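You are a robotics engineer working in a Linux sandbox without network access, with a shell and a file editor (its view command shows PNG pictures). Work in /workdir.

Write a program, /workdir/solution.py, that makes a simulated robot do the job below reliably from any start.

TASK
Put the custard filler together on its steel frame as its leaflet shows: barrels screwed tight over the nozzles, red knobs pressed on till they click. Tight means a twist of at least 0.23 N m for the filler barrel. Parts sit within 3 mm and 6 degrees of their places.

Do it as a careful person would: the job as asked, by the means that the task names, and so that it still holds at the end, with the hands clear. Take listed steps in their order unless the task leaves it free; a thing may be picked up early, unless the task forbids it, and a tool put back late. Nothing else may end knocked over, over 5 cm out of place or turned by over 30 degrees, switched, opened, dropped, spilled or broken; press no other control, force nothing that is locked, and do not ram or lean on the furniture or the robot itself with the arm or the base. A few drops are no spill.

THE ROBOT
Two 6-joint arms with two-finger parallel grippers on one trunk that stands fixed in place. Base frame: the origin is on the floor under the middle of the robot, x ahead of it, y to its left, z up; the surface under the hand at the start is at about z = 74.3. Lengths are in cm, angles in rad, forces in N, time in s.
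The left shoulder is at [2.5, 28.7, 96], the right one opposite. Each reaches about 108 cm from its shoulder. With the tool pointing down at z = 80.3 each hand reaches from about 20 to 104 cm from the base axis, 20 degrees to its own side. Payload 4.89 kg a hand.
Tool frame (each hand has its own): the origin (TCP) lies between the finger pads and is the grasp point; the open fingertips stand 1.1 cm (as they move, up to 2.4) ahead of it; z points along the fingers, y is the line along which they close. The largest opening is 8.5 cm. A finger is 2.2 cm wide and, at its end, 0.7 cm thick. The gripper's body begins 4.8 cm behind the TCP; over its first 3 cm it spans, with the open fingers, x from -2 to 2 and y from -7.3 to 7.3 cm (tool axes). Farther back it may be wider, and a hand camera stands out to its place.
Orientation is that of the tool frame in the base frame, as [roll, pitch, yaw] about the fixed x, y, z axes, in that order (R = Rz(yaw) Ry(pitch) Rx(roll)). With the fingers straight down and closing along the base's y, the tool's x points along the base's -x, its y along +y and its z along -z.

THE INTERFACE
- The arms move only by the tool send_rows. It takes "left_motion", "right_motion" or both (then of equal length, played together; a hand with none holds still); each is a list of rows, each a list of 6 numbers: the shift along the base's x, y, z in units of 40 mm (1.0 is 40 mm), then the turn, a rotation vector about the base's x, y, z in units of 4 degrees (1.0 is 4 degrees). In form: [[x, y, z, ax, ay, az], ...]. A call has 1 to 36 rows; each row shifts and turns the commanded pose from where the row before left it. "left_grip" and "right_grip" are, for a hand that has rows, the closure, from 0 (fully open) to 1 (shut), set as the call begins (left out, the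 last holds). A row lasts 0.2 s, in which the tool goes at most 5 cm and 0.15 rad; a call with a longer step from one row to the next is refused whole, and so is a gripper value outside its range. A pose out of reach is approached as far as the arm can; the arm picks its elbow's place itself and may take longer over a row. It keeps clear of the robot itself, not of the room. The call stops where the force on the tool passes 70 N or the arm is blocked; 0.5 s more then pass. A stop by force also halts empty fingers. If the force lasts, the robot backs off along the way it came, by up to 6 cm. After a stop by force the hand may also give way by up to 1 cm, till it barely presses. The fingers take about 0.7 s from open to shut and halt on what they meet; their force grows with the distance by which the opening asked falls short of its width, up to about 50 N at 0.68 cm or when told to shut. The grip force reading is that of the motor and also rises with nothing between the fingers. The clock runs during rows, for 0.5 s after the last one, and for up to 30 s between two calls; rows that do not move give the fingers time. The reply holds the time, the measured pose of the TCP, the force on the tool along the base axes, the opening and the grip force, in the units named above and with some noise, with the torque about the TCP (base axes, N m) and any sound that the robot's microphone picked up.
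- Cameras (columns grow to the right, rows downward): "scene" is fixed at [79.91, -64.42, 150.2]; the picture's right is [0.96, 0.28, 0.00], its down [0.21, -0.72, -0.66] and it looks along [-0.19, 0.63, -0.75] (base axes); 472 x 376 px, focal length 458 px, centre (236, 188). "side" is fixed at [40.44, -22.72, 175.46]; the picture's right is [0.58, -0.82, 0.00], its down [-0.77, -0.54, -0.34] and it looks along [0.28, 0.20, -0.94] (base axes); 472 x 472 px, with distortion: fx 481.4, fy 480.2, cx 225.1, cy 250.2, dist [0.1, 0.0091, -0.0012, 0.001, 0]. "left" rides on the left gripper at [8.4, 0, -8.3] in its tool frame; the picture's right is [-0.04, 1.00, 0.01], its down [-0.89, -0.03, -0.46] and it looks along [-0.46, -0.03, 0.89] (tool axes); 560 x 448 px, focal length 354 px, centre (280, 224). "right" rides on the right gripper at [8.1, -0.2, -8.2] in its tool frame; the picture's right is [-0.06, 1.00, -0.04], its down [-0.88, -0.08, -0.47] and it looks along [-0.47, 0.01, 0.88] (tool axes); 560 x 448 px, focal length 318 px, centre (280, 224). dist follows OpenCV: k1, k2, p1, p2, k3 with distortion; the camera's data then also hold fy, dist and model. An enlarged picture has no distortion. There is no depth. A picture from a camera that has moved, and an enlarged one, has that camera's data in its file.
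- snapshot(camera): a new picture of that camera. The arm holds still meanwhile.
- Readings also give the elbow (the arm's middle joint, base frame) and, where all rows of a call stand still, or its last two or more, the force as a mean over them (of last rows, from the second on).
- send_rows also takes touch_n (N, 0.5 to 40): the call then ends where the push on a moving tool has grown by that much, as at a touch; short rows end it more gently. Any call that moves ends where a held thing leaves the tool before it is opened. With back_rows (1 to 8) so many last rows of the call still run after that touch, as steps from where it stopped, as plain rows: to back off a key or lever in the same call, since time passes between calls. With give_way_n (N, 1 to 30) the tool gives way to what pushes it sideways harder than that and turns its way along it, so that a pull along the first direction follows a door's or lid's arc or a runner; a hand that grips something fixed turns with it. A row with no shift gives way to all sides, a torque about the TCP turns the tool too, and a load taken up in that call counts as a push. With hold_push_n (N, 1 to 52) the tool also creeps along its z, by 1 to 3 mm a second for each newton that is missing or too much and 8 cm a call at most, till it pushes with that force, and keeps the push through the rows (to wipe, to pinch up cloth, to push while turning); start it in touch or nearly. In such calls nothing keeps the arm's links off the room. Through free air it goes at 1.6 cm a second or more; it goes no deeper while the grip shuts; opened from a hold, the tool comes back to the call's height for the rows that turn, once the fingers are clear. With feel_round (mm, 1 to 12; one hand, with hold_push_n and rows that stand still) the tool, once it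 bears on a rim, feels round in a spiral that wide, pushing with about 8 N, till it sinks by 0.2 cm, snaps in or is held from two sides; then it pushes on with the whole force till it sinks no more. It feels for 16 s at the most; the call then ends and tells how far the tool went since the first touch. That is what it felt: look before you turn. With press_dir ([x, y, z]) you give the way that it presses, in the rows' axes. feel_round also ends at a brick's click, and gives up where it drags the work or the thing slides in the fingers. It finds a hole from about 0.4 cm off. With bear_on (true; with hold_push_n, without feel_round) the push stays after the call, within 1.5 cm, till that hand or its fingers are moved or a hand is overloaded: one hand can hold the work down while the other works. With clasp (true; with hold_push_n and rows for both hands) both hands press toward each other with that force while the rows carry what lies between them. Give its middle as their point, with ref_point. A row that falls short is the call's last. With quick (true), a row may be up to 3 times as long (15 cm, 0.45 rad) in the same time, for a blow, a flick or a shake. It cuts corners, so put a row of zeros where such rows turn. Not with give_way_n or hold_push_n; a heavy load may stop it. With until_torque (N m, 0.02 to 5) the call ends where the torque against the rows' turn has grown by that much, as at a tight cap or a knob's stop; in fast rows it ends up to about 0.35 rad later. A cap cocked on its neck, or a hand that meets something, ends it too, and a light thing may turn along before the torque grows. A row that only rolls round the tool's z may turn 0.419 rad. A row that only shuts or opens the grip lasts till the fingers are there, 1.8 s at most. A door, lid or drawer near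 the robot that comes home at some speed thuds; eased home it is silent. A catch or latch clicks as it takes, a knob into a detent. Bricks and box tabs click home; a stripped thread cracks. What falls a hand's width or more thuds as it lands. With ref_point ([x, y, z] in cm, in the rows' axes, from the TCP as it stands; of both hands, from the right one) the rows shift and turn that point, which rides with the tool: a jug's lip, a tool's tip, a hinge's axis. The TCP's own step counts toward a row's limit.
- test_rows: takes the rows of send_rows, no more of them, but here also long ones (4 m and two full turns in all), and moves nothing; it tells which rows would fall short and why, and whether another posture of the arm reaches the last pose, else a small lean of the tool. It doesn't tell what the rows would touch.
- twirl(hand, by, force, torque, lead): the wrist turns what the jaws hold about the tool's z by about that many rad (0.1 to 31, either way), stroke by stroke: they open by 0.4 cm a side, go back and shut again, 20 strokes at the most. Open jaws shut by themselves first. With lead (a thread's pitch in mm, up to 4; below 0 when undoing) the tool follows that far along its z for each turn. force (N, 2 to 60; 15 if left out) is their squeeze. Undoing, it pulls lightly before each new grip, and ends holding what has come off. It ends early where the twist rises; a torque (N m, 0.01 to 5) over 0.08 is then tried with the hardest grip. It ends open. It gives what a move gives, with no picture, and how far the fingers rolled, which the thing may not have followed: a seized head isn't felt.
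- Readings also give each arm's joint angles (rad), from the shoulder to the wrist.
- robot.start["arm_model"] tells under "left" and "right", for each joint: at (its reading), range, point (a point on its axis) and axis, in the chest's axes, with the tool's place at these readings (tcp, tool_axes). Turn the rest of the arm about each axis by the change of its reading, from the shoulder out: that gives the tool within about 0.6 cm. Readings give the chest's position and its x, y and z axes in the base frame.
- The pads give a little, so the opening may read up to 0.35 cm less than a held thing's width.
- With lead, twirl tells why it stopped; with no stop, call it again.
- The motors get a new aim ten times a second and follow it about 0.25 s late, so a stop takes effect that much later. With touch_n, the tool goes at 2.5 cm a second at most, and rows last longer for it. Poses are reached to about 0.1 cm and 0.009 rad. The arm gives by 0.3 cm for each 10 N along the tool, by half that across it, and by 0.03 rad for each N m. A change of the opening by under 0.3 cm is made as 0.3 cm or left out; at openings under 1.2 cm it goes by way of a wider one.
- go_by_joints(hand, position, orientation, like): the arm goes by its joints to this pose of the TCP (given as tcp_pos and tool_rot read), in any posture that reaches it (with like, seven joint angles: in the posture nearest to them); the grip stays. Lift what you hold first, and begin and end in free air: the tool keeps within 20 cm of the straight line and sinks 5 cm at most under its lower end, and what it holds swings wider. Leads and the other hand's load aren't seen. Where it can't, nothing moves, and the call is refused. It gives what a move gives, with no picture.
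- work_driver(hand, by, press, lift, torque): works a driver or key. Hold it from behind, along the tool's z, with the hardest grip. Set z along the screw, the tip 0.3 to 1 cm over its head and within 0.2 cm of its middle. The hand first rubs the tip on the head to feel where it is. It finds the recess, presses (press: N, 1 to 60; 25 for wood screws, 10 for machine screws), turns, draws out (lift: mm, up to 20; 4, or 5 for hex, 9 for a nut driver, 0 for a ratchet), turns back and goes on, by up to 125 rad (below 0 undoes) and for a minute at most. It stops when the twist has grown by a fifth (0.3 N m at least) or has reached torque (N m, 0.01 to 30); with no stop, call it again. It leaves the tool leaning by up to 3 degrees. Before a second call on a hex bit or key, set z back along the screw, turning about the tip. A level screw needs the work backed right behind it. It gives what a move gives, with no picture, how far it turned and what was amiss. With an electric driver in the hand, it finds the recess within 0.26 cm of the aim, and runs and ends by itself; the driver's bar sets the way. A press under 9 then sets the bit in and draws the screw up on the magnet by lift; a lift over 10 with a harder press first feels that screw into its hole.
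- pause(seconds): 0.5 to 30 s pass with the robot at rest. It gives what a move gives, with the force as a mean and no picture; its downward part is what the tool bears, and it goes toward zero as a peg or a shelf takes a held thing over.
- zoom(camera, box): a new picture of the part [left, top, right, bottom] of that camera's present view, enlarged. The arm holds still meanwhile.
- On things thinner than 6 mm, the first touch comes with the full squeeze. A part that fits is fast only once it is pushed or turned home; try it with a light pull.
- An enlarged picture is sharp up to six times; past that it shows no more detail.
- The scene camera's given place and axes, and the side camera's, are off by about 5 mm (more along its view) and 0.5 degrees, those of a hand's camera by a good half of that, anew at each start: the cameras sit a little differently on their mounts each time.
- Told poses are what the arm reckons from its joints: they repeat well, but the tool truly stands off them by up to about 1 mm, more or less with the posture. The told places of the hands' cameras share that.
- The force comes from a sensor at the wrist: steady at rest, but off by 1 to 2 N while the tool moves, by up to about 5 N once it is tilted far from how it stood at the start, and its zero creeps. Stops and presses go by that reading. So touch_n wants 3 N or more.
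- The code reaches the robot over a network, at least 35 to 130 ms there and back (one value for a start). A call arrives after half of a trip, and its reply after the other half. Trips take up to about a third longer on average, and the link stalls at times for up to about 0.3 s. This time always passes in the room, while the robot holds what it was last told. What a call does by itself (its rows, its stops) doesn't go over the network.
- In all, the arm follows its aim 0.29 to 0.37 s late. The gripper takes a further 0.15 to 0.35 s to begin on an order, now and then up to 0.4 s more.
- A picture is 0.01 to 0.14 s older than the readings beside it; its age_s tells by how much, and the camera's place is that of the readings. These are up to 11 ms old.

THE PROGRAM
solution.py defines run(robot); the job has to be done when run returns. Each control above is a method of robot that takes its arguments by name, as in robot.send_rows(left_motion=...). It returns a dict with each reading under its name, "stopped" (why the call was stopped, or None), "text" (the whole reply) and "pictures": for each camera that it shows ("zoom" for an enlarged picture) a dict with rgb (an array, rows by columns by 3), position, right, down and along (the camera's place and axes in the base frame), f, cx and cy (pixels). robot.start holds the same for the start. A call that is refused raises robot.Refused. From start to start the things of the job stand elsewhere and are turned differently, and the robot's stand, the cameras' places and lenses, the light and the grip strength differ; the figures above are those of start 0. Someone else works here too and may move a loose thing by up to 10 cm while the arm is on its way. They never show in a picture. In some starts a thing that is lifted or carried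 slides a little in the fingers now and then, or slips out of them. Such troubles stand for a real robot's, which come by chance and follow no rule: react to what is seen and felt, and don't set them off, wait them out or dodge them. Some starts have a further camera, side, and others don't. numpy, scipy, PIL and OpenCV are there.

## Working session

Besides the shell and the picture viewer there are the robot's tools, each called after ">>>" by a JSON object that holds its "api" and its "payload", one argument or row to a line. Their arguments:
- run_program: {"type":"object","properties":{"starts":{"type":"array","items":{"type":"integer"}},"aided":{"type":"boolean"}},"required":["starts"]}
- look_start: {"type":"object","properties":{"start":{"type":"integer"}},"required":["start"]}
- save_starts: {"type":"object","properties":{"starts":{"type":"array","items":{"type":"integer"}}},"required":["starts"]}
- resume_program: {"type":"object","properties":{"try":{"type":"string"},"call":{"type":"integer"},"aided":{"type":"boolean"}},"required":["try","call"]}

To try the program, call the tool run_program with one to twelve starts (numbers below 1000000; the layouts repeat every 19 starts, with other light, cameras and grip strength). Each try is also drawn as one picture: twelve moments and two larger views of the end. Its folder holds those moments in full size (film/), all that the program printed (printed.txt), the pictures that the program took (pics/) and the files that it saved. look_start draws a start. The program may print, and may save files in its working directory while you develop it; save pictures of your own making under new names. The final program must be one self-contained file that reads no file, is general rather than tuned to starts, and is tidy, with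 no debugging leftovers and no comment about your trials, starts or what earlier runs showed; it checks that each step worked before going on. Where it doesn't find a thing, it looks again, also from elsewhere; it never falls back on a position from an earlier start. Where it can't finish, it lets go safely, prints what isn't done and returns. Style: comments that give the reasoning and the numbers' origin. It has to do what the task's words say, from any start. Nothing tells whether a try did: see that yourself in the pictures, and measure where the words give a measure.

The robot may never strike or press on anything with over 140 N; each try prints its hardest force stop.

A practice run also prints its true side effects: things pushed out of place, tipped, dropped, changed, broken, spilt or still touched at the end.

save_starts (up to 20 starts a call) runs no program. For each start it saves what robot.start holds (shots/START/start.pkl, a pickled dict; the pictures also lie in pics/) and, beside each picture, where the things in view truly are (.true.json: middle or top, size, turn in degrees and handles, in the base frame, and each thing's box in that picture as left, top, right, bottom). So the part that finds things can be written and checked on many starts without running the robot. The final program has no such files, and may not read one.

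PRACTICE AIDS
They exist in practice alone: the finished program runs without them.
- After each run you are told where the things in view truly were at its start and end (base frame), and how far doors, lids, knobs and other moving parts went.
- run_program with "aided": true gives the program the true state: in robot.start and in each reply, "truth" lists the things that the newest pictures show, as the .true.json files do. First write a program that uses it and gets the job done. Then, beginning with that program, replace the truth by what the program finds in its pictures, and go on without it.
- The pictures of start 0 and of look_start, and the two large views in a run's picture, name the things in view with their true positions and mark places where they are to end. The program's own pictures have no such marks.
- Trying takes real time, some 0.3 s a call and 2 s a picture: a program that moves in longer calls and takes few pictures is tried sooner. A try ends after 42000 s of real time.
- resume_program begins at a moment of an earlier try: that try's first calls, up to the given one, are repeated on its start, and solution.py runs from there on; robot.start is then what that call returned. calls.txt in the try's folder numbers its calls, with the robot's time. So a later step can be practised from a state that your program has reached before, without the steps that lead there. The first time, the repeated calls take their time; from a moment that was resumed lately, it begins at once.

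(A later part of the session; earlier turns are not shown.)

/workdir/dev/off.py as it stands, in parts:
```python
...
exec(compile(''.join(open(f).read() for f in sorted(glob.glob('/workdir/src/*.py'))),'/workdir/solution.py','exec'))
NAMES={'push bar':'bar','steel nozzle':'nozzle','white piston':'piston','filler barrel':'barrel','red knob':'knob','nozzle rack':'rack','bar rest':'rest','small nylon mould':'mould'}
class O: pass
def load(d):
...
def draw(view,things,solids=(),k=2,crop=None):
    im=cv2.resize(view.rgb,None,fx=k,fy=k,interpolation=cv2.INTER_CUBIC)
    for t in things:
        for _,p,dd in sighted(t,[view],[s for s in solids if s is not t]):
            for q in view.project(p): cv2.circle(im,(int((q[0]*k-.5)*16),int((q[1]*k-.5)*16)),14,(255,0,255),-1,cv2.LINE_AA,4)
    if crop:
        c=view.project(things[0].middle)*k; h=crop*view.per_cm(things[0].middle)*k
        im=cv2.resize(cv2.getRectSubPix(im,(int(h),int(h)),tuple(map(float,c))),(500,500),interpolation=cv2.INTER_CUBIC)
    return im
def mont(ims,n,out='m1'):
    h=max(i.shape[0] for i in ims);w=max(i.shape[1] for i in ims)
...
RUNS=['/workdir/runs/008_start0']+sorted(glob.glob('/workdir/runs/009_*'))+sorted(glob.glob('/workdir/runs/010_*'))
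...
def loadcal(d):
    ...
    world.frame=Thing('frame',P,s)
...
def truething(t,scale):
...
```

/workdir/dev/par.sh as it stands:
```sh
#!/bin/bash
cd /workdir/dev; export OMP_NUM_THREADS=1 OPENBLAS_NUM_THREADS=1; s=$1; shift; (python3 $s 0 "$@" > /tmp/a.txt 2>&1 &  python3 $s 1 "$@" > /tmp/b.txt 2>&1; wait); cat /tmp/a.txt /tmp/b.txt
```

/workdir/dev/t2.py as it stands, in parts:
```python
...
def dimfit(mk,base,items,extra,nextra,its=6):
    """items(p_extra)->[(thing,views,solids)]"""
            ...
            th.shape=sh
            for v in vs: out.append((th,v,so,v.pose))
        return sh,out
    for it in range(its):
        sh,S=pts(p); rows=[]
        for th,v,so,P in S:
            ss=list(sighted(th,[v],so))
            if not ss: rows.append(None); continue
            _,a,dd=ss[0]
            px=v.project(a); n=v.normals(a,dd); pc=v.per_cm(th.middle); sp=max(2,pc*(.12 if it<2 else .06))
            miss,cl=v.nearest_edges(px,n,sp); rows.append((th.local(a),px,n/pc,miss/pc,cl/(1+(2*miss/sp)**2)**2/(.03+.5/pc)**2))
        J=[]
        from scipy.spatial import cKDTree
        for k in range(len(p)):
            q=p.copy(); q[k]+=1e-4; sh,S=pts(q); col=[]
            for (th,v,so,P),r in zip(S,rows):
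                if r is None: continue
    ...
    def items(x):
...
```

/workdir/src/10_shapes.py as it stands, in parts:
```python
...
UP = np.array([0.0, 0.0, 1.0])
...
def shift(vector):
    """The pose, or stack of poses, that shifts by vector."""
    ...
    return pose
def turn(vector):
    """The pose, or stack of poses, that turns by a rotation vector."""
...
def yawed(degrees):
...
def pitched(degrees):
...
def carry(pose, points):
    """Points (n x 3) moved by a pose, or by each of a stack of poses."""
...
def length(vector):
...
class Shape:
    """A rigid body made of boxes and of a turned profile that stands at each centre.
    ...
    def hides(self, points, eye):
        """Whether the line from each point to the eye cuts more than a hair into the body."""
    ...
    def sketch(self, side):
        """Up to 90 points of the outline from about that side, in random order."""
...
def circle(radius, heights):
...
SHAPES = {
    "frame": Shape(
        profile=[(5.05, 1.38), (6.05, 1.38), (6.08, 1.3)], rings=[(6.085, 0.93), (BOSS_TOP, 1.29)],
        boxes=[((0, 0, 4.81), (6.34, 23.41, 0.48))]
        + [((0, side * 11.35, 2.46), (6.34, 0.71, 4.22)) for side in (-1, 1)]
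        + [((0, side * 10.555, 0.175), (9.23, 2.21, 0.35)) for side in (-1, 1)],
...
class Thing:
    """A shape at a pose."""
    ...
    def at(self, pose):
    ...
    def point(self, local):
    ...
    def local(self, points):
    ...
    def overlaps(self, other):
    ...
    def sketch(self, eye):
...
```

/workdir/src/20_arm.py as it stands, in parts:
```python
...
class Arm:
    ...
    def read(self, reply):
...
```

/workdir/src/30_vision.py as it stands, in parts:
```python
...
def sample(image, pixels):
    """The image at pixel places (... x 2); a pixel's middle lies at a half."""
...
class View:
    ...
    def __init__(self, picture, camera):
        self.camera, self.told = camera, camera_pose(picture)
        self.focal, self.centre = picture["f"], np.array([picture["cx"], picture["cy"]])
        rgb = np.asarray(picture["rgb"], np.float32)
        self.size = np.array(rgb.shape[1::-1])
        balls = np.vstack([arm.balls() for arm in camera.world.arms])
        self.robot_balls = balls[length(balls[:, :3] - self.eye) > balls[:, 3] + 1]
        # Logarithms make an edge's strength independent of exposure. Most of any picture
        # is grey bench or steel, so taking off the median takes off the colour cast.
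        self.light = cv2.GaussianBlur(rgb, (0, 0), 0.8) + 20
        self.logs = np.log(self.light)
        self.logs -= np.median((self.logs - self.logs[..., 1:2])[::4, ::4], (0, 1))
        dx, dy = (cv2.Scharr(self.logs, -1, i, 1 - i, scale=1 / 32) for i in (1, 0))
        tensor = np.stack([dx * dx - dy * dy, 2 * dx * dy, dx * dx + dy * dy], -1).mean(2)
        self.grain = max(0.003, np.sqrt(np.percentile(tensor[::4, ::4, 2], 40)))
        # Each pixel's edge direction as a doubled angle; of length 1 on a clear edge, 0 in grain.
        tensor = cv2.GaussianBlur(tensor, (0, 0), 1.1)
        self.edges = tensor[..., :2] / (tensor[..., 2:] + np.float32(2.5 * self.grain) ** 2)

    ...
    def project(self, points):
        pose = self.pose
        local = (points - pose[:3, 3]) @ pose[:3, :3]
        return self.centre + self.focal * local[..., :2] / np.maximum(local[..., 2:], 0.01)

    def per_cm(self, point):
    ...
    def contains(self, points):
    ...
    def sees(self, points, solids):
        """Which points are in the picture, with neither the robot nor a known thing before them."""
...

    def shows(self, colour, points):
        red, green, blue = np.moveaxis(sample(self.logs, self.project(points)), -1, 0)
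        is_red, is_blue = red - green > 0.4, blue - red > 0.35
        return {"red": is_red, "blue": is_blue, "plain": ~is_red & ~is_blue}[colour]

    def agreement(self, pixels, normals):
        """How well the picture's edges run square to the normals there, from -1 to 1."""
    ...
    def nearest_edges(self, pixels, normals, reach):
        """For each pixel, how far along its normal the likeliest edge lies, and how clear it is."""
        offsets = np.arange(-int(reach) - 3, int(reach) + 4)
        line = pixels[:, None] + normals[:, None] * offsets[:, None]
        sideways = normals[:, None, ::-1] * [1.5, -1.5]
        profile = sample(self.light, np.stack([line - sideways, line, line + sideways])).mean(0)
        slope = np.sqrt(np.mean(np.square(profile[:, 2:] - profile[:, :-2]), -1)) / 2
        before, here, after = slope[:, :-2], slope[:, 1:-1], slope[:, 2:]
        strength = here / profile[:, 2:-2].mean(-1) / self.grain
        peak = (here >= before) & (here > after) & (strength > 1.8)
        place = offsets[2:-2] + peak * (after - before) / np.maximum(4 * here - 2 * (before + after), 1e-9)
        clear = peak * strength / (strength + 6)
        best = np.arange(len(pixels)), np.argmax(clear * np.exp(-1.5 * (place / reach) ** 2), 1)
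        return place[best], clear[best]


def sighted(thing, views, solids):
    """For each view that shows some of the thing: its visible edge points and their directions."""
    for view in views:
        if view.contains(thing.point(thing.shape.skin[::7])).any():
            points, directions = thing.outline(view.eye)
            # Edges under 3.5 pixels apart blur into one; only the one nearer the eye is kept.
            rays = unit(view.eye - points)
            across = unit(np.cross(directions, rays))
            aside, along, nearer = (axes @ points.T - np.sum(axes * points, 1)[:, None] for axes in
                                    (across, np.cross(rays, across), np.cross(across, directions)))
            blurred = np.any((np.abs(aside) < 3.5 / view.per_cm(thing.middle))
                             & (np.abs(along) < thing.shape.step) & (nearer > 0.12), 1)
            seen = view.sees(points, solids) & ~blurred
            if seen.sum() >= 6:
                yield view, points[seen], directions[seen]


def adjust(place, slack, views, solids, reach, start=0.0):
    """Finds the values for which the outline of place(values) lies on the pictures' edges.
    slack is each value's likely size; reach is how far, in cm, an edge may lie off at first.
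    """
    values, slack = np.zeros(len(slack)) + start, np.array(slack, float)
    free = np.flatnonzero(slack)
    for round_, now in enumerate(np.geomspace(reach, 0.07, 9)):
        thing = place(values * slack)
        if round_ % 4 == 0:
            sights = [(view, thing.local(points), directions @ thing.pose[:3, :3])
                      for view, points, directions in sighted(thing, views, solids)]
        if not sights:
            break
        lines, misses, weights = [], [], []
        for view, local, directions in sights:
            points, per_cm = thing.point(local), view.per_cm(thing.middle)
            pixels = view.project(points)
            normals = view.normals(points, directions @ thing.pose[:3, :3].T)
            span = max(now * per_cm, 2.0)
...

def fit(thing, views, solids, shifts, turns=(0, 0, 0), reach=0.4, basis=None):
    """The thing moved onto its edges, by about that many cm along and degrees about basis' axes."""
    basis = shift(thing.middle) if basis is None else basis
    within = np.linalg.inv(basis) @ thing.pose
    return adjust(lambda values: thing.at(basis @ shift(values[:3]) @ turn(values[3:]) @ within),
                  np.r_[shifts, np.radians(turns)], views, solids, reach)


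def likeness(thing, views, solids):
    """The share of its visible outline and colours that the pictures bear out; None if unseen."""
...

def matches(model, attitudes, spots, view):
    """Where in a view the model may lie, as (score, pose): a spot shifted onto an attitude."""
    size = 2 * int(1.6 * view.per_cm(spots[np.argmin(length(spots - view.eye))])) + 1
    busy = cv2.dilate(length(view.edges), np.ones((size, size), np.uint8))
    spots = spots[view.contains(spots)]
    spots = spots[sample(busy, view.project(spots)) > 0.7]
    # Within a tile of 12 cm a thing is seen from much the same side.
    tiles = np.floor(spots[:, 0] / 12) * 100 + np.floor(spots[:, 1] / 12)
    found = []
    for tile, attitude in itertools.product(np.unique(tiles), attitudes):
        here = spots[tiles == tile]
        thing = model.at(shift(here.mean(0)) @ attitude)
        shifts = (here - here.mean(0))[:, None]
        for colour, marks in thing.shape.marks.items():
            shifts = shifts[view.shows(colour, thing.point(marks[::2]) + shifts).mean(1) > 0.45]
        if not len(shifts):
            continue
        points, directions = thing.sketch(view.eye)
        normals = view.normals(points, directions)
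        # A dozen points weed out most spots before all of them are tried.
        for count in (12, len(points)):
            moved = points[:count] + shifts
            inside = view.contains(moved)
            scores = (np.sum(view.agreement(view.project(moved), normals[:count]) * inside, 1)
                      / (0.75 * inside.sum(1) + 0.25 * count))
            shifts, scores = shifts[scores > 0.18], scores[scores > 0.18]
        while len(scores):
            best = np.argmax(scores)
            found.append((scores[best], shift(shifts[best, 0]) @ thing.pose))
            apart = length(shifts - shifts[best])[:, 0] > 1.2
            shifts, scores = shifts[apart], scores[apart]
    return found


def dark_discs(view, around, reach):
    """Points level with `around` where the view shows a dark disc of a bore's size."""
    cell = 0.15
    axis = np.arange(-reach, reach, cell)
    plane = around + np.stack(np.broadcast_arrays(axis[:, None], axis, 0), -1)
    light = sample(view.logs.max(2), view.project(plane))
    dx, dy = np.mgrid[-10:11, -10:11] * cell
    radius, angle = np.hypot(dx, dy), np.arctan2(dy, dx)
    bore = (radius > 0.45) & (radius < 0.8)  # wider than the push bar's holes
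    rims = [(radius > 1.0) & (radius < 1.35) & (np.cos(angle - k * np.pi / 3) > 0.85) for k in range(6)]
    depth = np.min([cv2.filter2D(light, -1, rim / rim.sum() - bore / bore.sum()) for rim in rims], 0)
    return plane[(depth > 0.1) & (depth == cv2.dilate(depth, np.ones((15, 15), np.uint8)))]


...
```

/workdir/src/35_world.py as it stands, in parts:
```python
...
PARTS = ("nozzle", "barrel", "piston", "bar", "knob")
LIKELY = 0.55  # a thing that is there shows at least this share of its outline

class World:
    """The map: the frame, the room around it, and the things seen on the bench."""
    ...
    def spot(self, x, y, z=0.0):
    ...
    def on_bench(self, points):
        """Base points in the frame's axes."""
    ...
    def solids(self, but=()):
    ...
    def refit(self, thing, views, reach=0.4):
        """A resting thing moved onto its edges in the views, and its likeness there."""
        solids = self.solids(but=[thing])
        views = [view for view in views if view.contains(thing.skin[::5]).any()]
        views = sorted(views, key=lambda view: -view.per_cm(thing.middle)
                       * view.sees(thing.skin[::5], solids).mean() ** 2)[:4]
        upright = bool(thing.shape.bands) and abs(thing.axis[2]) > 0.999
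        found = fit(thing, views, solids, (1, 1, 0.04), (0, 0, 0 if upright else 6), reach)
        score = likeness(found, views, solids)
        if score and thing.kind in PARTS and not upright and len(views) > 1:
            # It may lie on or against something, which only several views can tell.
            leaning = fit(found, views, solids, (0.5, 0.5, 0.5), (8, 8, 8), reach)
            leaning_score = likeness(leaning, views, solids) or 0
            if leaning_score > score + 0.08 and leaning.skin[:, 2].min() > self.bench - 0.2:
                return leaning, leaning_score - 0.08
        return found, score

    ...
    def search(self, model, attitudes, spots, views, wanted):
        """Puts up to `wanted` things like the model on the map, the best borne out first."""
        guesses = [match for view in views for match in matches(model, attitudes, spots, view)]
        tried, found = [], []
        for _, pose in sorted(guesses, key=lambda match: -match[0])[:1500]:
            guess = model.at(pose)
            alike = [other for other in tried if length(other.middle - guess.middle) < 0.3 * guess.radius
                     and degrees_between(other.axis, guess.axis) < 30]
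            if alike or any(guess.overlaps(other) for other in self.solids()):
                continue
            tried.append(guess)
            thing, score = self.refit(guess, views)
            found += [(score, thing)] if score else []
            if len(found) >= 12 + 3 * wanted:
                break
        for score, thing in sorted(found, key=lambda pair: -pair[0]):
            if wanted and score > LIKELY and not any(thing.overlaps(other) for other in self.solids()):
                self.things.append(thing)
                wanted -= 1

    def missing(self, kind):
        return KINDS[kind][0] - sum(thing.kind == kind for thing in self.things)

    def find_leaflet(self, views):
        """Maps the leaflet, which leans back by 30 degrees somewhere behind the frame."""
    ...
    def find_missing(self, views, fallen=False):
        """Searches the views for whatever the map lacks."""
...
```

```bash
cd /workdir/dev && cat > t6.py <<'E'
from off import *
import cProfile,pstats
world,cams,views,T=loadcal(RUNS[int(sys.argv[1])]); V=[v for v in views if v.tag!='cal']
_r=World.refit
def rf(self,t,v,reach=.4):
    a=_r(self,t,v,reach)
    if t.kind in sys.argv[2:] : print(t.kind[:3],world.on_bench(a[0].middle)[:2].round(0),a[1] and round(a[1],2),end='; ')
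    return a
World.refit=rf
for t in T:
    if NAMES[t['name']] in sys.argv[2:]: print('true',t['name'],world.on_bench(np.array(t['centre'])),likeness(truething(t,world.frame.scale),V,[world.frame]))
p=cProfile.Profile(); p.enable()
world.find_leaflet(V); world.find_missing(V)
p.disable(); print(); pstats.Stats(p).sort_stats('cumtime').print_stats(16)
E
OMP_NUM_THREADS=1 python3 t6.py 15 barrel nozzle | cut -c1-1500 | grep -v "^$"
```

```text
true steel nozzle [-21.11  19.88   2.31] 0.9602649006622517
true steel nozzle [ -5.68 -18.87   2.31] 0.8736842105263158
true steel nozzle [15.16 14.72  2.31] 0.826530612244898
true filler barrel [-5.04 35.96  2.01] 0.7536231884057971
true filler barrel [-21.38  -4.28   2.01] 0.7891891891891892
true filler barrel [-24.64  30.39   2.01] 0.8347457627118644
bar [-25.  30.] 0.89; bar [-5. 36.] 0.52; bar [-21.  -4.] 0.8; bar [-6. 36.] 0.27; bar [-6.  5.] 0.1; bar [  4. -51.] 0.17; bar [-26.  -6.] 0.45; bar [-4. 41.] 0.46; bar [-28.  27.] 0.39; bar [-22.  -4.] 0.06; bar [ -1. -52.] 0.18; bar [-21.  -6.] 0.25; bar [  3. -51.] 0.13; bar [-24.  30.] 0.21; bar [-26.  32.] 0.23; bar [ -1. -52.] 0.15; bar [-6. 39.] 0.1; bar [-22.  -3.] 0.09; bar [-8. 37.] 0.09; bar [-27.  -4.] 0.09; bar [-6.  5.] 0.13; noz [-21.  20.] 0.95; noz [0. 7.] None; noz [ -6. -19.] 0.94; noz [ 0. -7.] None; noz [-14. -13.] 0.2; noz [ -5. -22.] 0.09; noz [15. 15.] 0.84; noz [ 1. -0.] None; noz [-0. -1.] None; noz [-21.  22.] 0.2; noz [  5. -29.] 0.12; noz [ -3. -53.] 0.57; noz [-14. -12.] 0.09; noz [  1. -52.] 0.57; noz [  9. -33.] 0.38; noz [1. 7.] None; noz [  6. -51.] 0.52; noz [ -6. -16.] 0.1; noz [  5. -28.] 0.13; noz [ 1. -6.] None; noz [ -4. -22.] 0.12; noz [ -5. -23.] 0.09; noz [ -6. -17.] 0.15; noz [ -3. -44.] 0.33; noz [15. 17.] 0.27; noz [ -3. -24.] 0.14; noz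 [  9. -43.] 0.19; 
         22846464 function calls (22846366 primitive calls) in 56.104 seconds
   Ordered by: cumulative time
   List reduced from 274 to 16 due to restriction <16>
   ncalls  tottime  percall  cumtime  percall filename:lineno(function)
        9    0.037    0.004   56.064    6.229 /workdir/solution.py:1017(search)
        1    0.010    0.010   53.869   53.869 /workdir/solution.py:1046(find_missing)
       99    6.790    0.069   45.516    0.460 /workdir/solution.py:832(matches)
   307192   14.048    0.000   16.579    0.000 /workdir/solution.py:696(project)
   904636   11.073    0.000   11.073    0.000 {method 'reduce' of 'numpy.ufunc' objects}
    69699    1.368    0.000    9.955    0.000 /workdir/solution.py:704(contains)
      163    0.001    0.000    9.858    0.060 /workdir/dev/t6.py:5(rf)
      163    0.004    0.000    9.847    0.060 /workdir/solution.py:993(refit)
    74403    0.750    0.000    9.187    0.000 /workdir/solution.py:728(shows)
    61612    1.137    0.000    7.150    0.000 /workdir/solution.py:733(agreement)
      199    0.004    0.000    6.948    0.035 /workdir/solution.py:808(fit)
      199    0.232    0.001    6.927    0.035 /workdir/solution.py:771(adjust)
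   142362    0.693    0.000    6.325    0.000 /workdir/solution.py:632(sample)
     3263    0.124    0.000    5.777    0.002 /workdir/solution.py:754(sighted)
     4141    1.636    0.000    4.904    0.001 /workdir/solution.py:712(sees)
```

View /workdir/pics/m1.png

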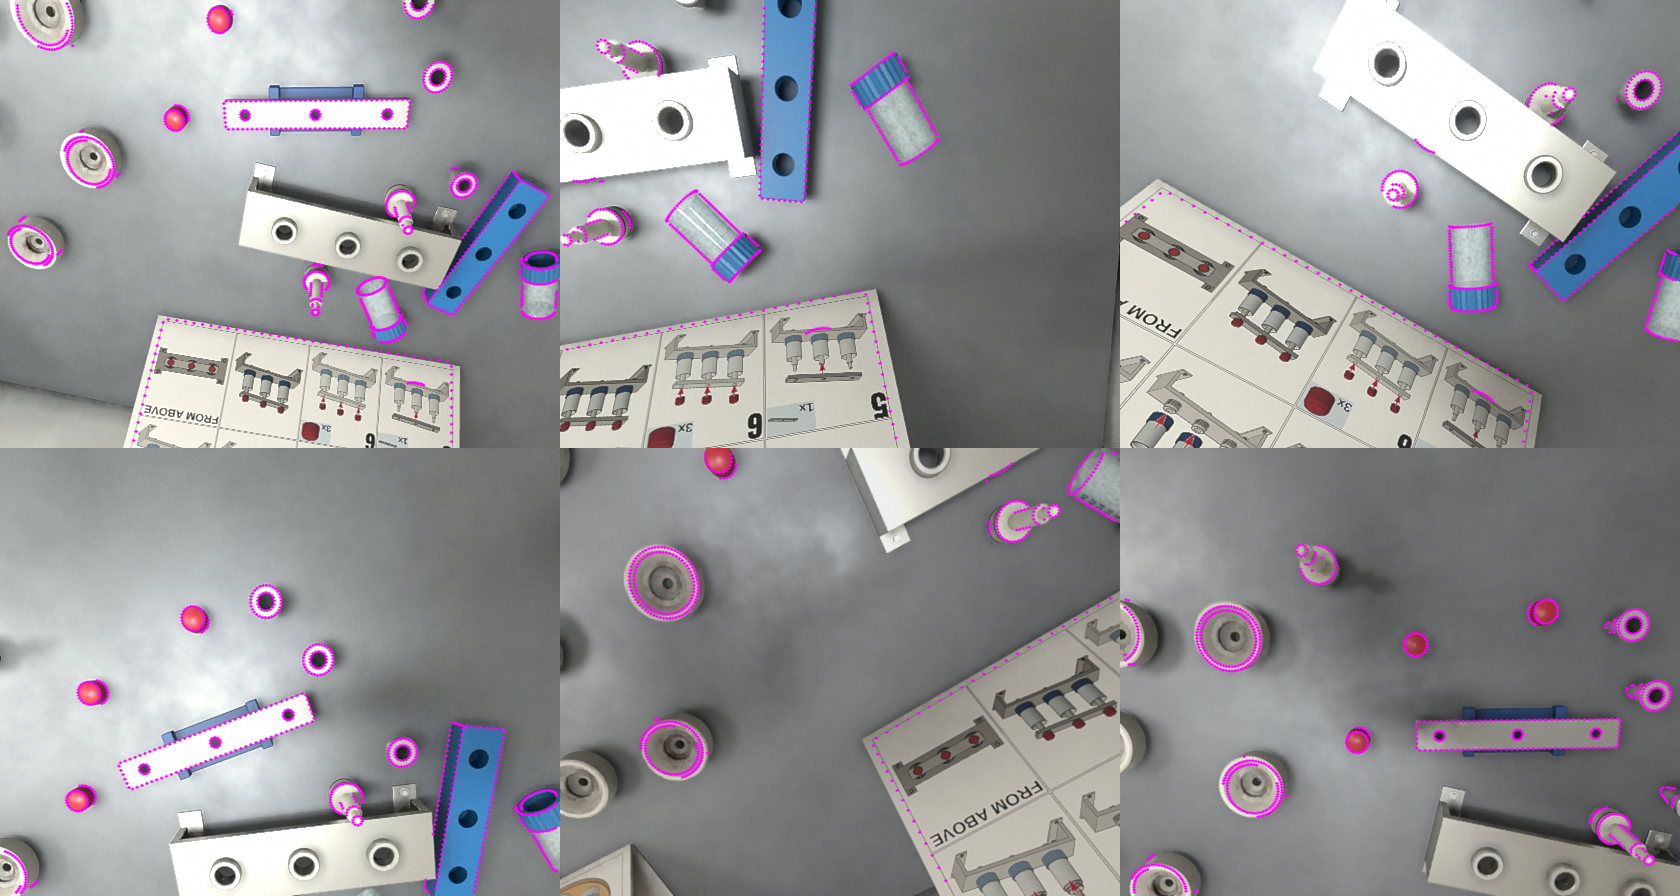

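```bash
cd /workdir && python3 - <<'E'
s=open('/workdir/src/30_vision.py').read()
a=s.index("def matches("); b=s.index("def dark_discs(")
s=s[:a]+'''def matches(model, attitudes, spots, view):
    """Where in a view the model may lie, as (score, pose): an attitude shifted onto a spot."""
    def swept(image, points, shifts):
        """The image's values at the points (columns) for each shift (rows); zero outside it."""
        x, y, z = shifts.T[:, :, None] + np.float32((points - eye) @ to_pixels).T[:, None]
        return cv2.remap(image, x / z, y / z, cv2.INTER_NEAREST)

    eye, (cx, cy) = view.eye, view.centre - 0.5
    to_pixels = view.pose[:3, :3] @ [[view.focal, 0, 0], [0, view.focal, 0], [cx, cy, 1]]
    spots = spots[view.contains(spots)]
    # Only spots with an edge nearby, and with the model's colours, are worth trying.
    bright = [colour for colour in model.shape.marks if colour != "plain"]
    for mask, near in [(length(view.edges) > 0.8, 1.6)] + [(view.colours[c], 4.0) for c in bright]:
        apart = cv2.distanceTransform(np.uint8(mask == 0), cv2.DIST_L2, 3)
        spots = spots[sample(apart, view.project(spots)) < near * view.per_cm(spots)]
    edges = np.dstack([view.edges, np.ones_like(view.edges[..., 0])])
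    # Within a tile of 12 cm a thing is seen from much the same side.
    tiles = np.floor(spots[:, 0] / 12) * 100 + np.floor(spots[:, 1] / 12)
    found = []
    for here in (spots[tiles == tile] for tile in np.unique(tiles)):
        centre = here.mean(0)
        shifts = np.float32((here - centre) @ to_pixels)
        for attitude in attitudes:
            thing, left = model.at(shift(centre) @ attitude), np.arange(len(here))
            for colour in bright:
                marks = thing.point(thing.shape.marks[colour])
                left = left[swept(view.colours[colour], marks, shifts).mean(1) > 0.3]
            points, directions = thing.sketch(eye)
            x, y = view.normals(points, directions).T
            weights = np.float32([[x * x - y * y, 2 * x * y, 0 * x], [0 * x, 0 * x, 1 + 0 * x]]).T
            # A few points weed out most spots before all of them are tried.
            for count in (min(16, len(points)), len(points)):
                if len(left):
                    values = swept(edges, points[:count], shifts[left]).reshape(len(left), -1)
                    total, inside = (values @ weights[:count].reshape(-1, 2)).T
                    scores = total / (0.75 * inside + 0.25 * count)
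                    left, scores = left[scores > 0.25], scores[scores > 0.25]
            while len(left):
                best = here[left[np.argmax(scores)]]
                found.append((scores.max(), shift(best) @ attitude))
                others = length(here[left] - best) > 0.6 * model.radius
                left, scores = left[others], scores[others]
    return found


'''+s[b:]
s=s.replace('''    def shows(self, colour, points):
        red, green, blue = np.moveaxis(sample(self.logs, self.project(points)), -1, 0)
        is_red, is_blue = red - green > 0.4, blue - red > 0.35
        return {"red": is_red, "blue": is_blue, "plain": ~is_red & ~is_blue}[colour]

''','')
s=s.replace('''        dx, dy = (cv2.Scharr''','''        red, green, blue = cv2.split(self.logs)
        is_red, is_blue = np.float32(red - green > 0.4), np.float32(blue - red > 0.35)
        self.colours = {"red": is_red, "blue": is_blue, "plain": 1 - is_red - is_blue}
        dx, dy = (cv2.Scharr''')
s=s.replace('''        self.light = cv2.GaussianBlur(rgb, (0, 0), 0.8) + 20
        self.logs = np.log(self.light)
''','''        light = cv2.GaussianBlur(rgb, (0, 0), 0.8) + 20
        self.logs = np.log(light)
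''').replace('''        red, green, blue = cv2.split''','''        # Colours are made twice as strong, which sets a thing's outline off from mere shading.
        self.vivid = 2 * light - light.mean(2, keepdims=True)
        red, green, blue = cv2.split''').replace("sample(self.light,","sample(self.vivid,").replace("(strength + 6)","(strength + 10)")
s=s.replace('''                yield view, points[seen], directions[seen]
''','''                yield view, points[seen], directions[seen], seen.sum() / np.sum(~blurred)
''').replace("its visible edge points and their directions.","its visible edge points, their directions and share.")
s=s.replace("for view, points, directions in sighted(thing, views, solids)]","for view, points, directions, _ in sighted(thing, views, solids)]")
a=s.index("def fit("); b=s.index("def matches(")
s=s[:a]+'''def fit(thing, views, solids, shifts, turns=(0, 0, 0), reach=0.4, basis=None, growth=0.0):
    """The thing moved onto its edges, by about that many cm along and degrees about basis' axes."""
    basis = shift(thing.middle) if basis is None else basis
    within = np.linalg.inv(basis) @ thing.pose

    def place(values):
        pose = basis @ shift(values[:3]) @ turn(values[3:6]) @ within
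        return Thing(thing.kind, pose, thing.scale + values[6])

    return adjust(place, np.r_[shifts, np.radians(turns), growth], views, solids, reach)


def likeness(thing, views, solids):
    """The share of its outline and colours that the pictures bear out; None if it is mostly hidden."""
    hits, colours, most = [], {}, 0
    for view, points, directions, share in sighted(thing, views, solids):
        pixels, normals = view.project(points), view.normals(points, directions)
        near = 0.8 + 0.05 * view.per_cm(thing.middle)
        miss, clear = view.nearest_edges(pixels, normals, near)
        hits.extend((clear > 0) & (np.abs(miss) < near) & (view.agreement(pixels, normals) > 0.3))
        most = max(most, share)
        for colour, marks in thing.shape.marks.items():
            marks = thing.point(marks[~thing.shape.hides(marks, thing.local(view.eye))])
            shown = sample(view.colours[colour], view.project(marks))[view.sees(marks, solids)]
            colours.setdefault(colour, [1]).extend(shown)
    if most < 0.35:
        return None
    return np.mean(hits) * np.prod([min(1, 1.25 * np.mean(shown)) for shown in colours.values()])


'''+s[b:]
s=s.replace('''        local = (points - pose[:3, 3]) @ pose[:3, :3]
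        return self.centre''','''        local = np.dot(points - pose[:3, 3], pose[:3, :3])
        return self.centre''')
open('/workdir/src/30_vision.py','w').write(s)
s=open('/workdir/src/35_world.py').read()
a=s.index("        tried, found = [], []"); b=s.index("    def missing(")
s=s[:a]+'''        goal, tried, doubtful = len(self.things) + wanted, [], []

        def has_room(thing):
            return len(self.things) < goal and not any(thing.overlaps(other) for other in self.solids())

        for _, pose in sorted(guesses, key=lambda match: -match[0])[:600]:
            guess = model.at(pose)
            # A fit can settle on the wrong edges, so each place gets up to three tries.
            if sum(length(guess.middle - middle) < 0.4 * guess.radius for middle in tried) < 3:
                if len(doubtful) < 15 and has_room(guess):
                    tried.append(guess.middle)
                    thing, score = self.refit(guess, views)
                    if score and score > SURE and has_room(thing):
                        self.things.append(thing)
                    elif score:
                        doubtful.append((score, thing))
        for score, thing in sorted(doubtful, key=lambda pair: -pair[0]):
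            if score > LIKELY and has_room(thing):
                self.things.append(thing)

'''+s[b:]
s=s.replace("LIKELY = 0.55  # a thing that is there shows at least this share of its outline","# A thing that is there mostly shows over 0.8 of its outline; clutter matches up to half of it.\nLIKELY, SURE = 0.57, 0.8")
s=s.replace("(0, 0, 0 if upright else 6), reach)","(0, 0, 0 if upright else 6), reach,\n                    growth=0.04 * (thing.kind in (\"mould\", \"leaflet\")))  # these have their own scales")
open('/workdir/src/35_world.py','w').write(s)
import re
for f in ('off.py','t2.py'):
    s=open('/workdir/dev/'+f).read(); s=s.replace("for _,p,dd in sighted","for _,p,dd,_ in sighted").replace("_,a,dd=ss[0]","_,a,dd,_=ss[0]"); open('/workdir/dev/'+f,'w').write(s)
E
dev/par.sh t5.py 0
```

```text
rt0 12s |lea1 78/78 [17.1 -7.1] -0.2 |rac1 92/0 |bar1 98/0 |bar3 65/32 |res0 100/45 |mou5 61/57 |pis3 85/0 |noz3 99/100 |kno3 82/0
rt2 11s |lea0 100/57 |rac1 98/0 |bar1 98/0 |bar3 66/46 |res0 100/0 |mou1 72/28 |pis3 79/24 |noz3 84/100 |kno3 84/0
rt4 10s |lea1 62/62 [18.4  4.2] 1.8 |rac1 96/0 |bar1 89/0 |bar3 82/0 |res1 76/0 |mou2 69/53 |pis1 93/54 |noz3 92/94 e0.2 |kno3 83/0
rt6 13s |lea1 77/77 [17.9  4.8] 0.9 |rac1 99/0 |bar1 98/0 |bar3 70/46 |res0 100/43 |mou6 73/32 |pis3 77/22 |noz3 83/92 |kno3 91/0
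rt8 10s |lea1 85/85 [16.1 -3. ] 1.8 |rac1 91/0 |bar1 91/0 |bar2 78/54 |res0 100/47 |mou2 81/42 |pis3 68/32 |noz3 86/93 |kno3 92/0
t10 11s |lea1 72/72 [19.2 -0.1] 0.8 |rac1 100/0 |bar1 97/52 |bar3 73/19 |res0 100/36 |mou6 58/0 |pis3 83/0 |noz3 86/98 |kno3 92/0
t12 12s |lea1 75/75 [17.9  0.1] 3.1 |rac1 97/0 |bar1 98/0 |bar3 76/41 |res0 100/44 |mou6 69/45 |pis3 84/0 |noz3 90/92 |kno3 92/0
t14 11s |lea1 72/72 [17.  -2.8] 5.3 |rac1 98/0 |bar1 98/0 |bar3 67/33 |res1 81/0 |mou6 73/28 |pis3 89/0 |noz3 92/97 |kno3 83/0
t16 10s |lea1 90/90 [18.3 -0.5] 1.0 |rac1 96/0 |bar1 90/0 |bar3 74/42 |res1 76/30 e0.3 |mou6 81/0 |pis3 82/0 |noz3 94/100 |kno3 83/0
t18 10s |lea1 86/86 [17.  0.] -0.7 |rac1 96/0 |bar1 86/0 |bar3 74/45 |res1 66/45 |mou6 59/0 |pis3 81/0 |noz3 87/96 |kno3 77/0
t23 12s |lea1 71/71 [18.2  4.7] 0.8 |rac1 96/0 |bar1 99/0 |bar3 76/40 |res1 74/40 |mou6 63/38 |pis3 82/0 |noz3 91/95 |kno3 90/0
rt1 9s |lea1 81/81 [18.5  0.9] -0.5 |rac1 98/0 |bar1 98/0 |bar3 70/39 |res0 100/50 |mou1 84/54 |pis3 82/4 |noz3 97/100 |kno3 66/0
rt3 10s |lea1 75/75 [18.4  5.4] -0.3 |rac1 98/0 |bar1 97/0 |bar3 78/44 |res0 100/0 |mou3 87/30 |pis3 69/22 |noz3 96/100 |kno3 90/0
rt5 10s |lea1 75/75 [19.5 -1.2] 0.2 |rac1 86/0 |bar1 99/0 |bar3 71/68 |res0 100/24 |mou0 100/31 |pis3 81/38 |noz3 94/96 |kno3 88/0
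rt7 10s |lea1 86/86 [17.5 -0.9] -2.7 |rac1 97/0 |bar1 98/0 |bar3 74/50 |res0 100/0 |mou3 67/28 |pis2 73/26 |noz3 99/100 |kno3 92/0
rt9 9s |lea1 62/62 [ 18.4 -21.3] -1.5 |rac1 98/0 |bar1 99/0 |bar3 75/48 |res1 77/0 |mou1 88/35 |pis3 84/10 |noz3 92/95 |kno3 91/0
t11 10s |lea1 69/69 [18.5  1.8] 0.3 |rac1 95/0 |bar1 90/0 |bar2 76/52 |res0 100/51 |mou6 87/0 |pis3 84/0 |noz3 93/95 |kno3 85/0
t13 12s |lea1 78/78 [18.7 -7.1] 0.7 |rac1 97/0 |bar1 98/0 |bar3 80/15 |res0 100/34 |mou6 58/12 |pis3 83/23 |noz3 95/97 |kno3 89/0
t15 11s |lea1 81/81 [18.7  4.8] -1.1 |rac1 97/0 |bar1 98/0 |bar3 77/51 |res1 59/48 e0.4 |mou5 61/56 |pis3 90/11 |noz3 94/95 |kno3 87/0
t17 10s |lea1 86/86 [17.5 -7.1] 3.5 |rac1 96/0 |bar1 96/0 |bar3 70/51 |res0 100/39 |mou6 59/0 |pis3 85/9 |noz3 86/94 |kno3 83/0
t20 12s |lea1 79/79 [18.5  0.9] -0.5 |rac1 97/0 |bar1 98/0 |bar3 65/44 |res1 63/34 |mou6 65/0 |pis3 77/32 |noz3 98/100 |kno3 89/0
t27 12s |lea1 81/81 [16. -3.] 1.7 |rac1 97/0 |bar1 93/0 |bar3 67/44 |res0 100/57 |mou6 65/37 |pis3 86/0 |noz3 86/100 |kno3 87/0
```

```bash
cd /workdir && python3 - <<'E'
s=open('/workdir/dev/off.py').read()
s=s.replace("            for q in view.project(p): cv2.circle(im,(int((q[0]*k-.5)*16),int((q[1]*k-.5)*16)),14,(255,0,255),-1,cv2.LINE_AA,4)",
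"""            px,n=view.project(p),view.normals(p,dd); near=.8+.05*view.per_cm(t.middle); mi,cl=view.nearest_edges(px,n,near); ok=(cl>0)&(abs(mi)<near)&(view.agreement(px,n)>.3)
            for q,o in zip(px,ok): cv2.circle(im,(int((q[0]*k-.5)*16),int((q[1]*k-.5)*16)),14,(0,255,0) if o else (255,0,255),-1,cv2.LINE_AA,4)""")
s+='''def loadmap(d):
    world,cams,views,T=loadcal(d); world.things=[Thing(*x) for x in pickle.load(open('/workdir/dev/cal/map_'+os.path.basename(d),'rb'))[1:]]
    return world,cams,views,T
'''
open('/workdir/dev/off.py','w').write(s)
E
cat > dev/t3.py <<'E'
from off import *
ims=[]
for i,kind,n in ((11,'barrel',2),(8,'barrel',2),(16,'rest',2),(10,'rest',2)):
    world,cams,views,T=loadmap(RUNS[i]); C=[]; V=[v for v in views if v.tag!='cal']
    so=[x for x in world.solids() if x.kind!=kind]
    for t in T:
        if NAMES[t['name']]==kind:
            th=fit(truething(t,world.frame.scale),V,so,(.1,.1,0.03),(0,0,1),.15); C.append((likeness(th,V,so) or 0,th))
    sc,th=min(C,key=lambda c:c[0]); print(sc,th.middle)
    vs=sorted([v for v in V if v.contains(th.skin).all()],key=lambda v:-v.per_cm(th.middle))[:n]
    ims+=[cv2.resize(draw(v,[th],so,k=4,crop=2.1*th.radius),(400,400),interpolation=cv2.INTER_AREA) for v in vs]
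mont(ims,4)
E
cd dev; python3 t3.py
```

```text
0.6688741721854304 [67.49 66.29 76.99]
0.53315649867374 [104.81  36.83  75.49]
0.7211538461538461 [59.26  9.19 74.42]
0.5020576131687243 [54.49 20.22 75.59]
```

View /workdir/pics/m1.png

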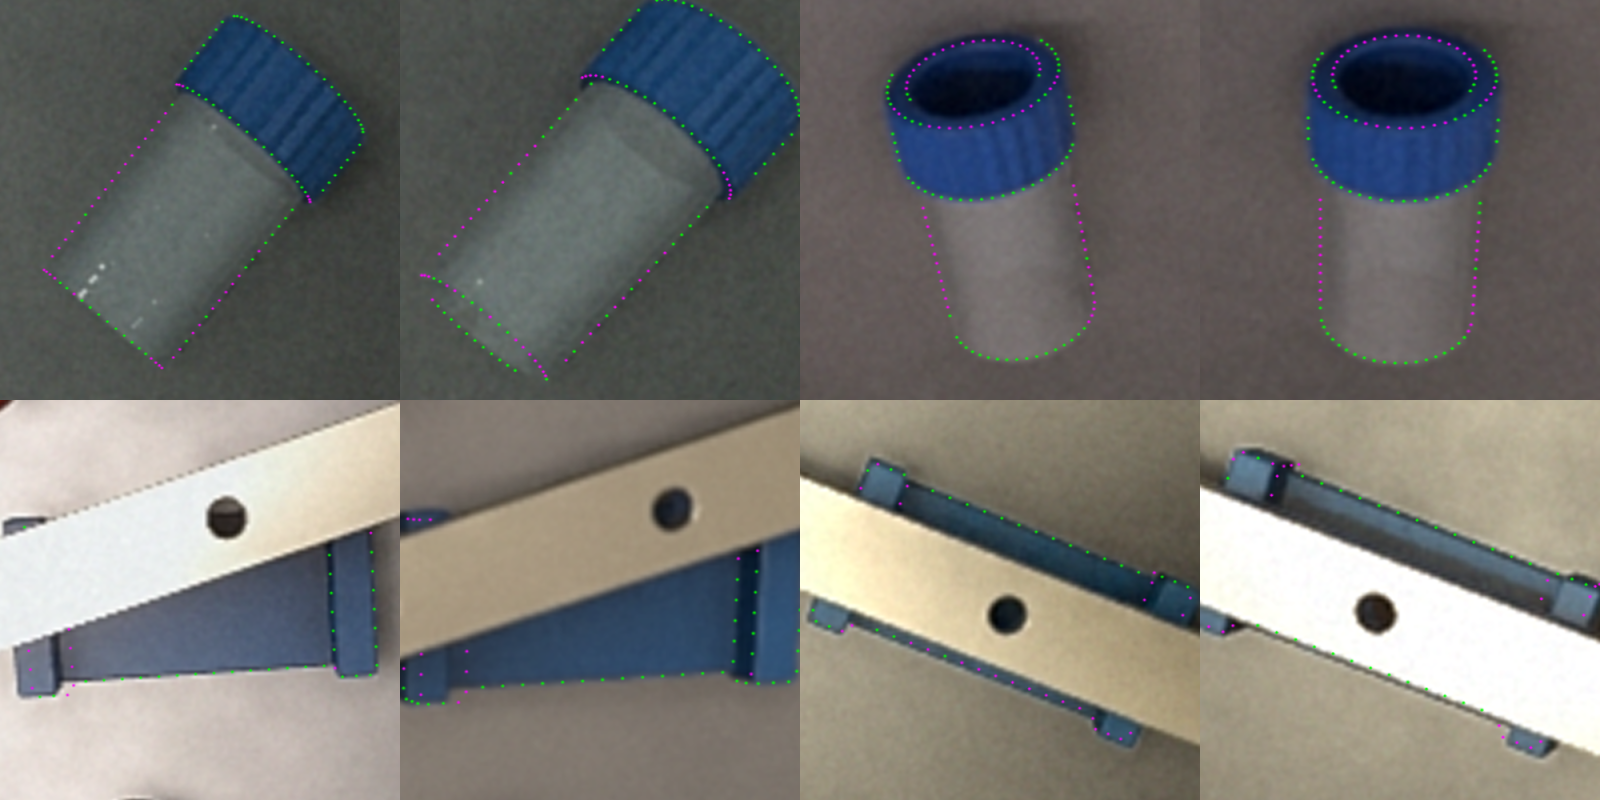

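```bash
cd /workdir && cat > dev/t7.py <<'E'
from t2 import *
from scipy.optimize import least_squares
if sys.argv[1]=='0':
  # leaflet: bright-region outline -> plane params
  for i in (0,12,13,14,15,16,17,18,10,11,20,21):
    world,cams,views,T=loadmap(RUNS[i]); lf=[x for x in world.things if x.kind=='leaflet'][0]; so=world.solids([lf]); best=None
    x0,y0,_=world.on_bench(lf.pose[:3,3]); 
    def edges(p):
        P=world.frame.pose@shift([p[0],p[1],p[2]])@yawed(p[3])@pitched(p[4]); W=p[5]/2
        a=np.linspace(-1,1,40)[:,None]; h=np.linspace(.5,26,30)[:,None]
        pts=np.vstack([a*[0,W,0],h*UP+[0,W,0],h*UP-[0,W,0]]); inw=np.vstack([0*a+UP,0*h+[0,-1,0],0*h+[0,1,0]])
        return carry(P,pts),inw@P[:3,:3].T
    p=np.array([x0,y0,0,lf.yaw-world.frame.yaw,30,41.])
    for R in (4,3,2,1,.6,.4):
        pts,inw=edges(p); obs=[]
        for v in views:
            m=v.sees(pts,so)&v.sees(pts+inw*R,so)&v.sees(pts-inw*R,so); s=np.arange(-R,R,.05)
            if not m.any(): continue
            px=v.project(pts[m,None]+inw[m,None]*s[:,None]); pr=sample(v.vivid[...,1].copy(),px); k=np.argmax(pr[:,6:]-pr[:,:-6],1)+3
            along=np.cross(inw[m],np.cross(inw[0],inw[-1])); obs.append((v,m,px[np.arange(len(k)),k],v.normals(pts[m],along)/v.per_cm(pts[m])[:,None]))
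        f=lambda p:np.concatenate([np.sum((v.project(edges(p)[0][m])-px)*n,1) for v,m,px,n in obs])
        p=least_squares(f,p,loss='cauchy',f_scale=R/8).x
    print(i,round(world.frame.scale,3),p,np.median(abs(f(p))).round(3),flush=True)
else:
    def mk(p):
        g=O(); g.__dict__.update(p)
        return Shape(boxes=[((0,0,g.bh/2),(g.bw,g.L-2*g.pw,g.bh))]+[((0,s*(g.L-g.pw)/2,g.H/2),(g.W,g.pw,g.H)) for s in(-1,1)])
    base=dict(L=9.35,W=4.35,H=1.4,pw=1.05,bw=3.9,bh=.4); SHAPES['rest']=mk(base); C=[]
    for i in (0,4,9,10,16,21):
        world,cams,views,T=loadmap(RUNS[i]); so=[x for x in world.solids() if x.kind!='rest']
        for t in T:
            if t['name']=='bar rest':
                th=truething(t,world.frame.scale); th.pose[2,3]=world.bench; C.append([th,[v for v in views if v.contains(th.skin).mean()>.5],so])
    for it in range(3):
        for c in C: c[0]=fit(c[0],c[1],c[2],(.1,.1,0),(0,0,1),.15)
        p,S=dimfit(mk,base,lambda x:C,[],0,3); base=dict(zip(base,p)); SHAPES['rest']=mk(base)
    print({k:round(float(v),3) for k,v in base.items()},np.array([likeness(*c) for c in C]))
E
dev/par.sh t7.py
```

```text
0 1.005 [16.78 -7.13  0.56 -0.27 30.15 40.48] 0.036
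12 1.019 [17.74  0.02  0.62  3.03 29.99 42.98] 0.001
13 0.998 [18.33 -6.52  0.55  0.46 29.86 42.33] 0.001
14 1.035 [16.71 -1.71  0.52  5.26 29.87 39.27] 0.001
15 0.99 [18.52  4.79  0.53 -1.06 29.45 39.78] 0.004
16 1.02 [18.08 -0.55  0.57  0.99 29.8  42.79] 0.001
17 1.016 [17.25 -7.04  0.56  3.52 29.59 40.91] 0.003
18 1.049 [16.81 -0.51  0.58 -0.87 29.94 43.32] 0.003
10 0.987 [19.01 -1.32  0.57  0.61 29.78 42.46] 0.002
11 1.015 [18.26  0.01  0.6  -0.03 29.7  44.25] 0.0
20 1.013 [17.93  5.34  0.6   0.69 29.74 44.11] 0.038
21 1.052 [15.8  -2.97  0.53  1.68 29.58 41.52] 0.002
{'L': 9.239, 'W': 4.364, 'H': 1.428, 'pw': 0.985, 'bw': 3.979, 'bh': 0.44} [0.68 0.61 0.62 0.71 0.83 0.72]
```

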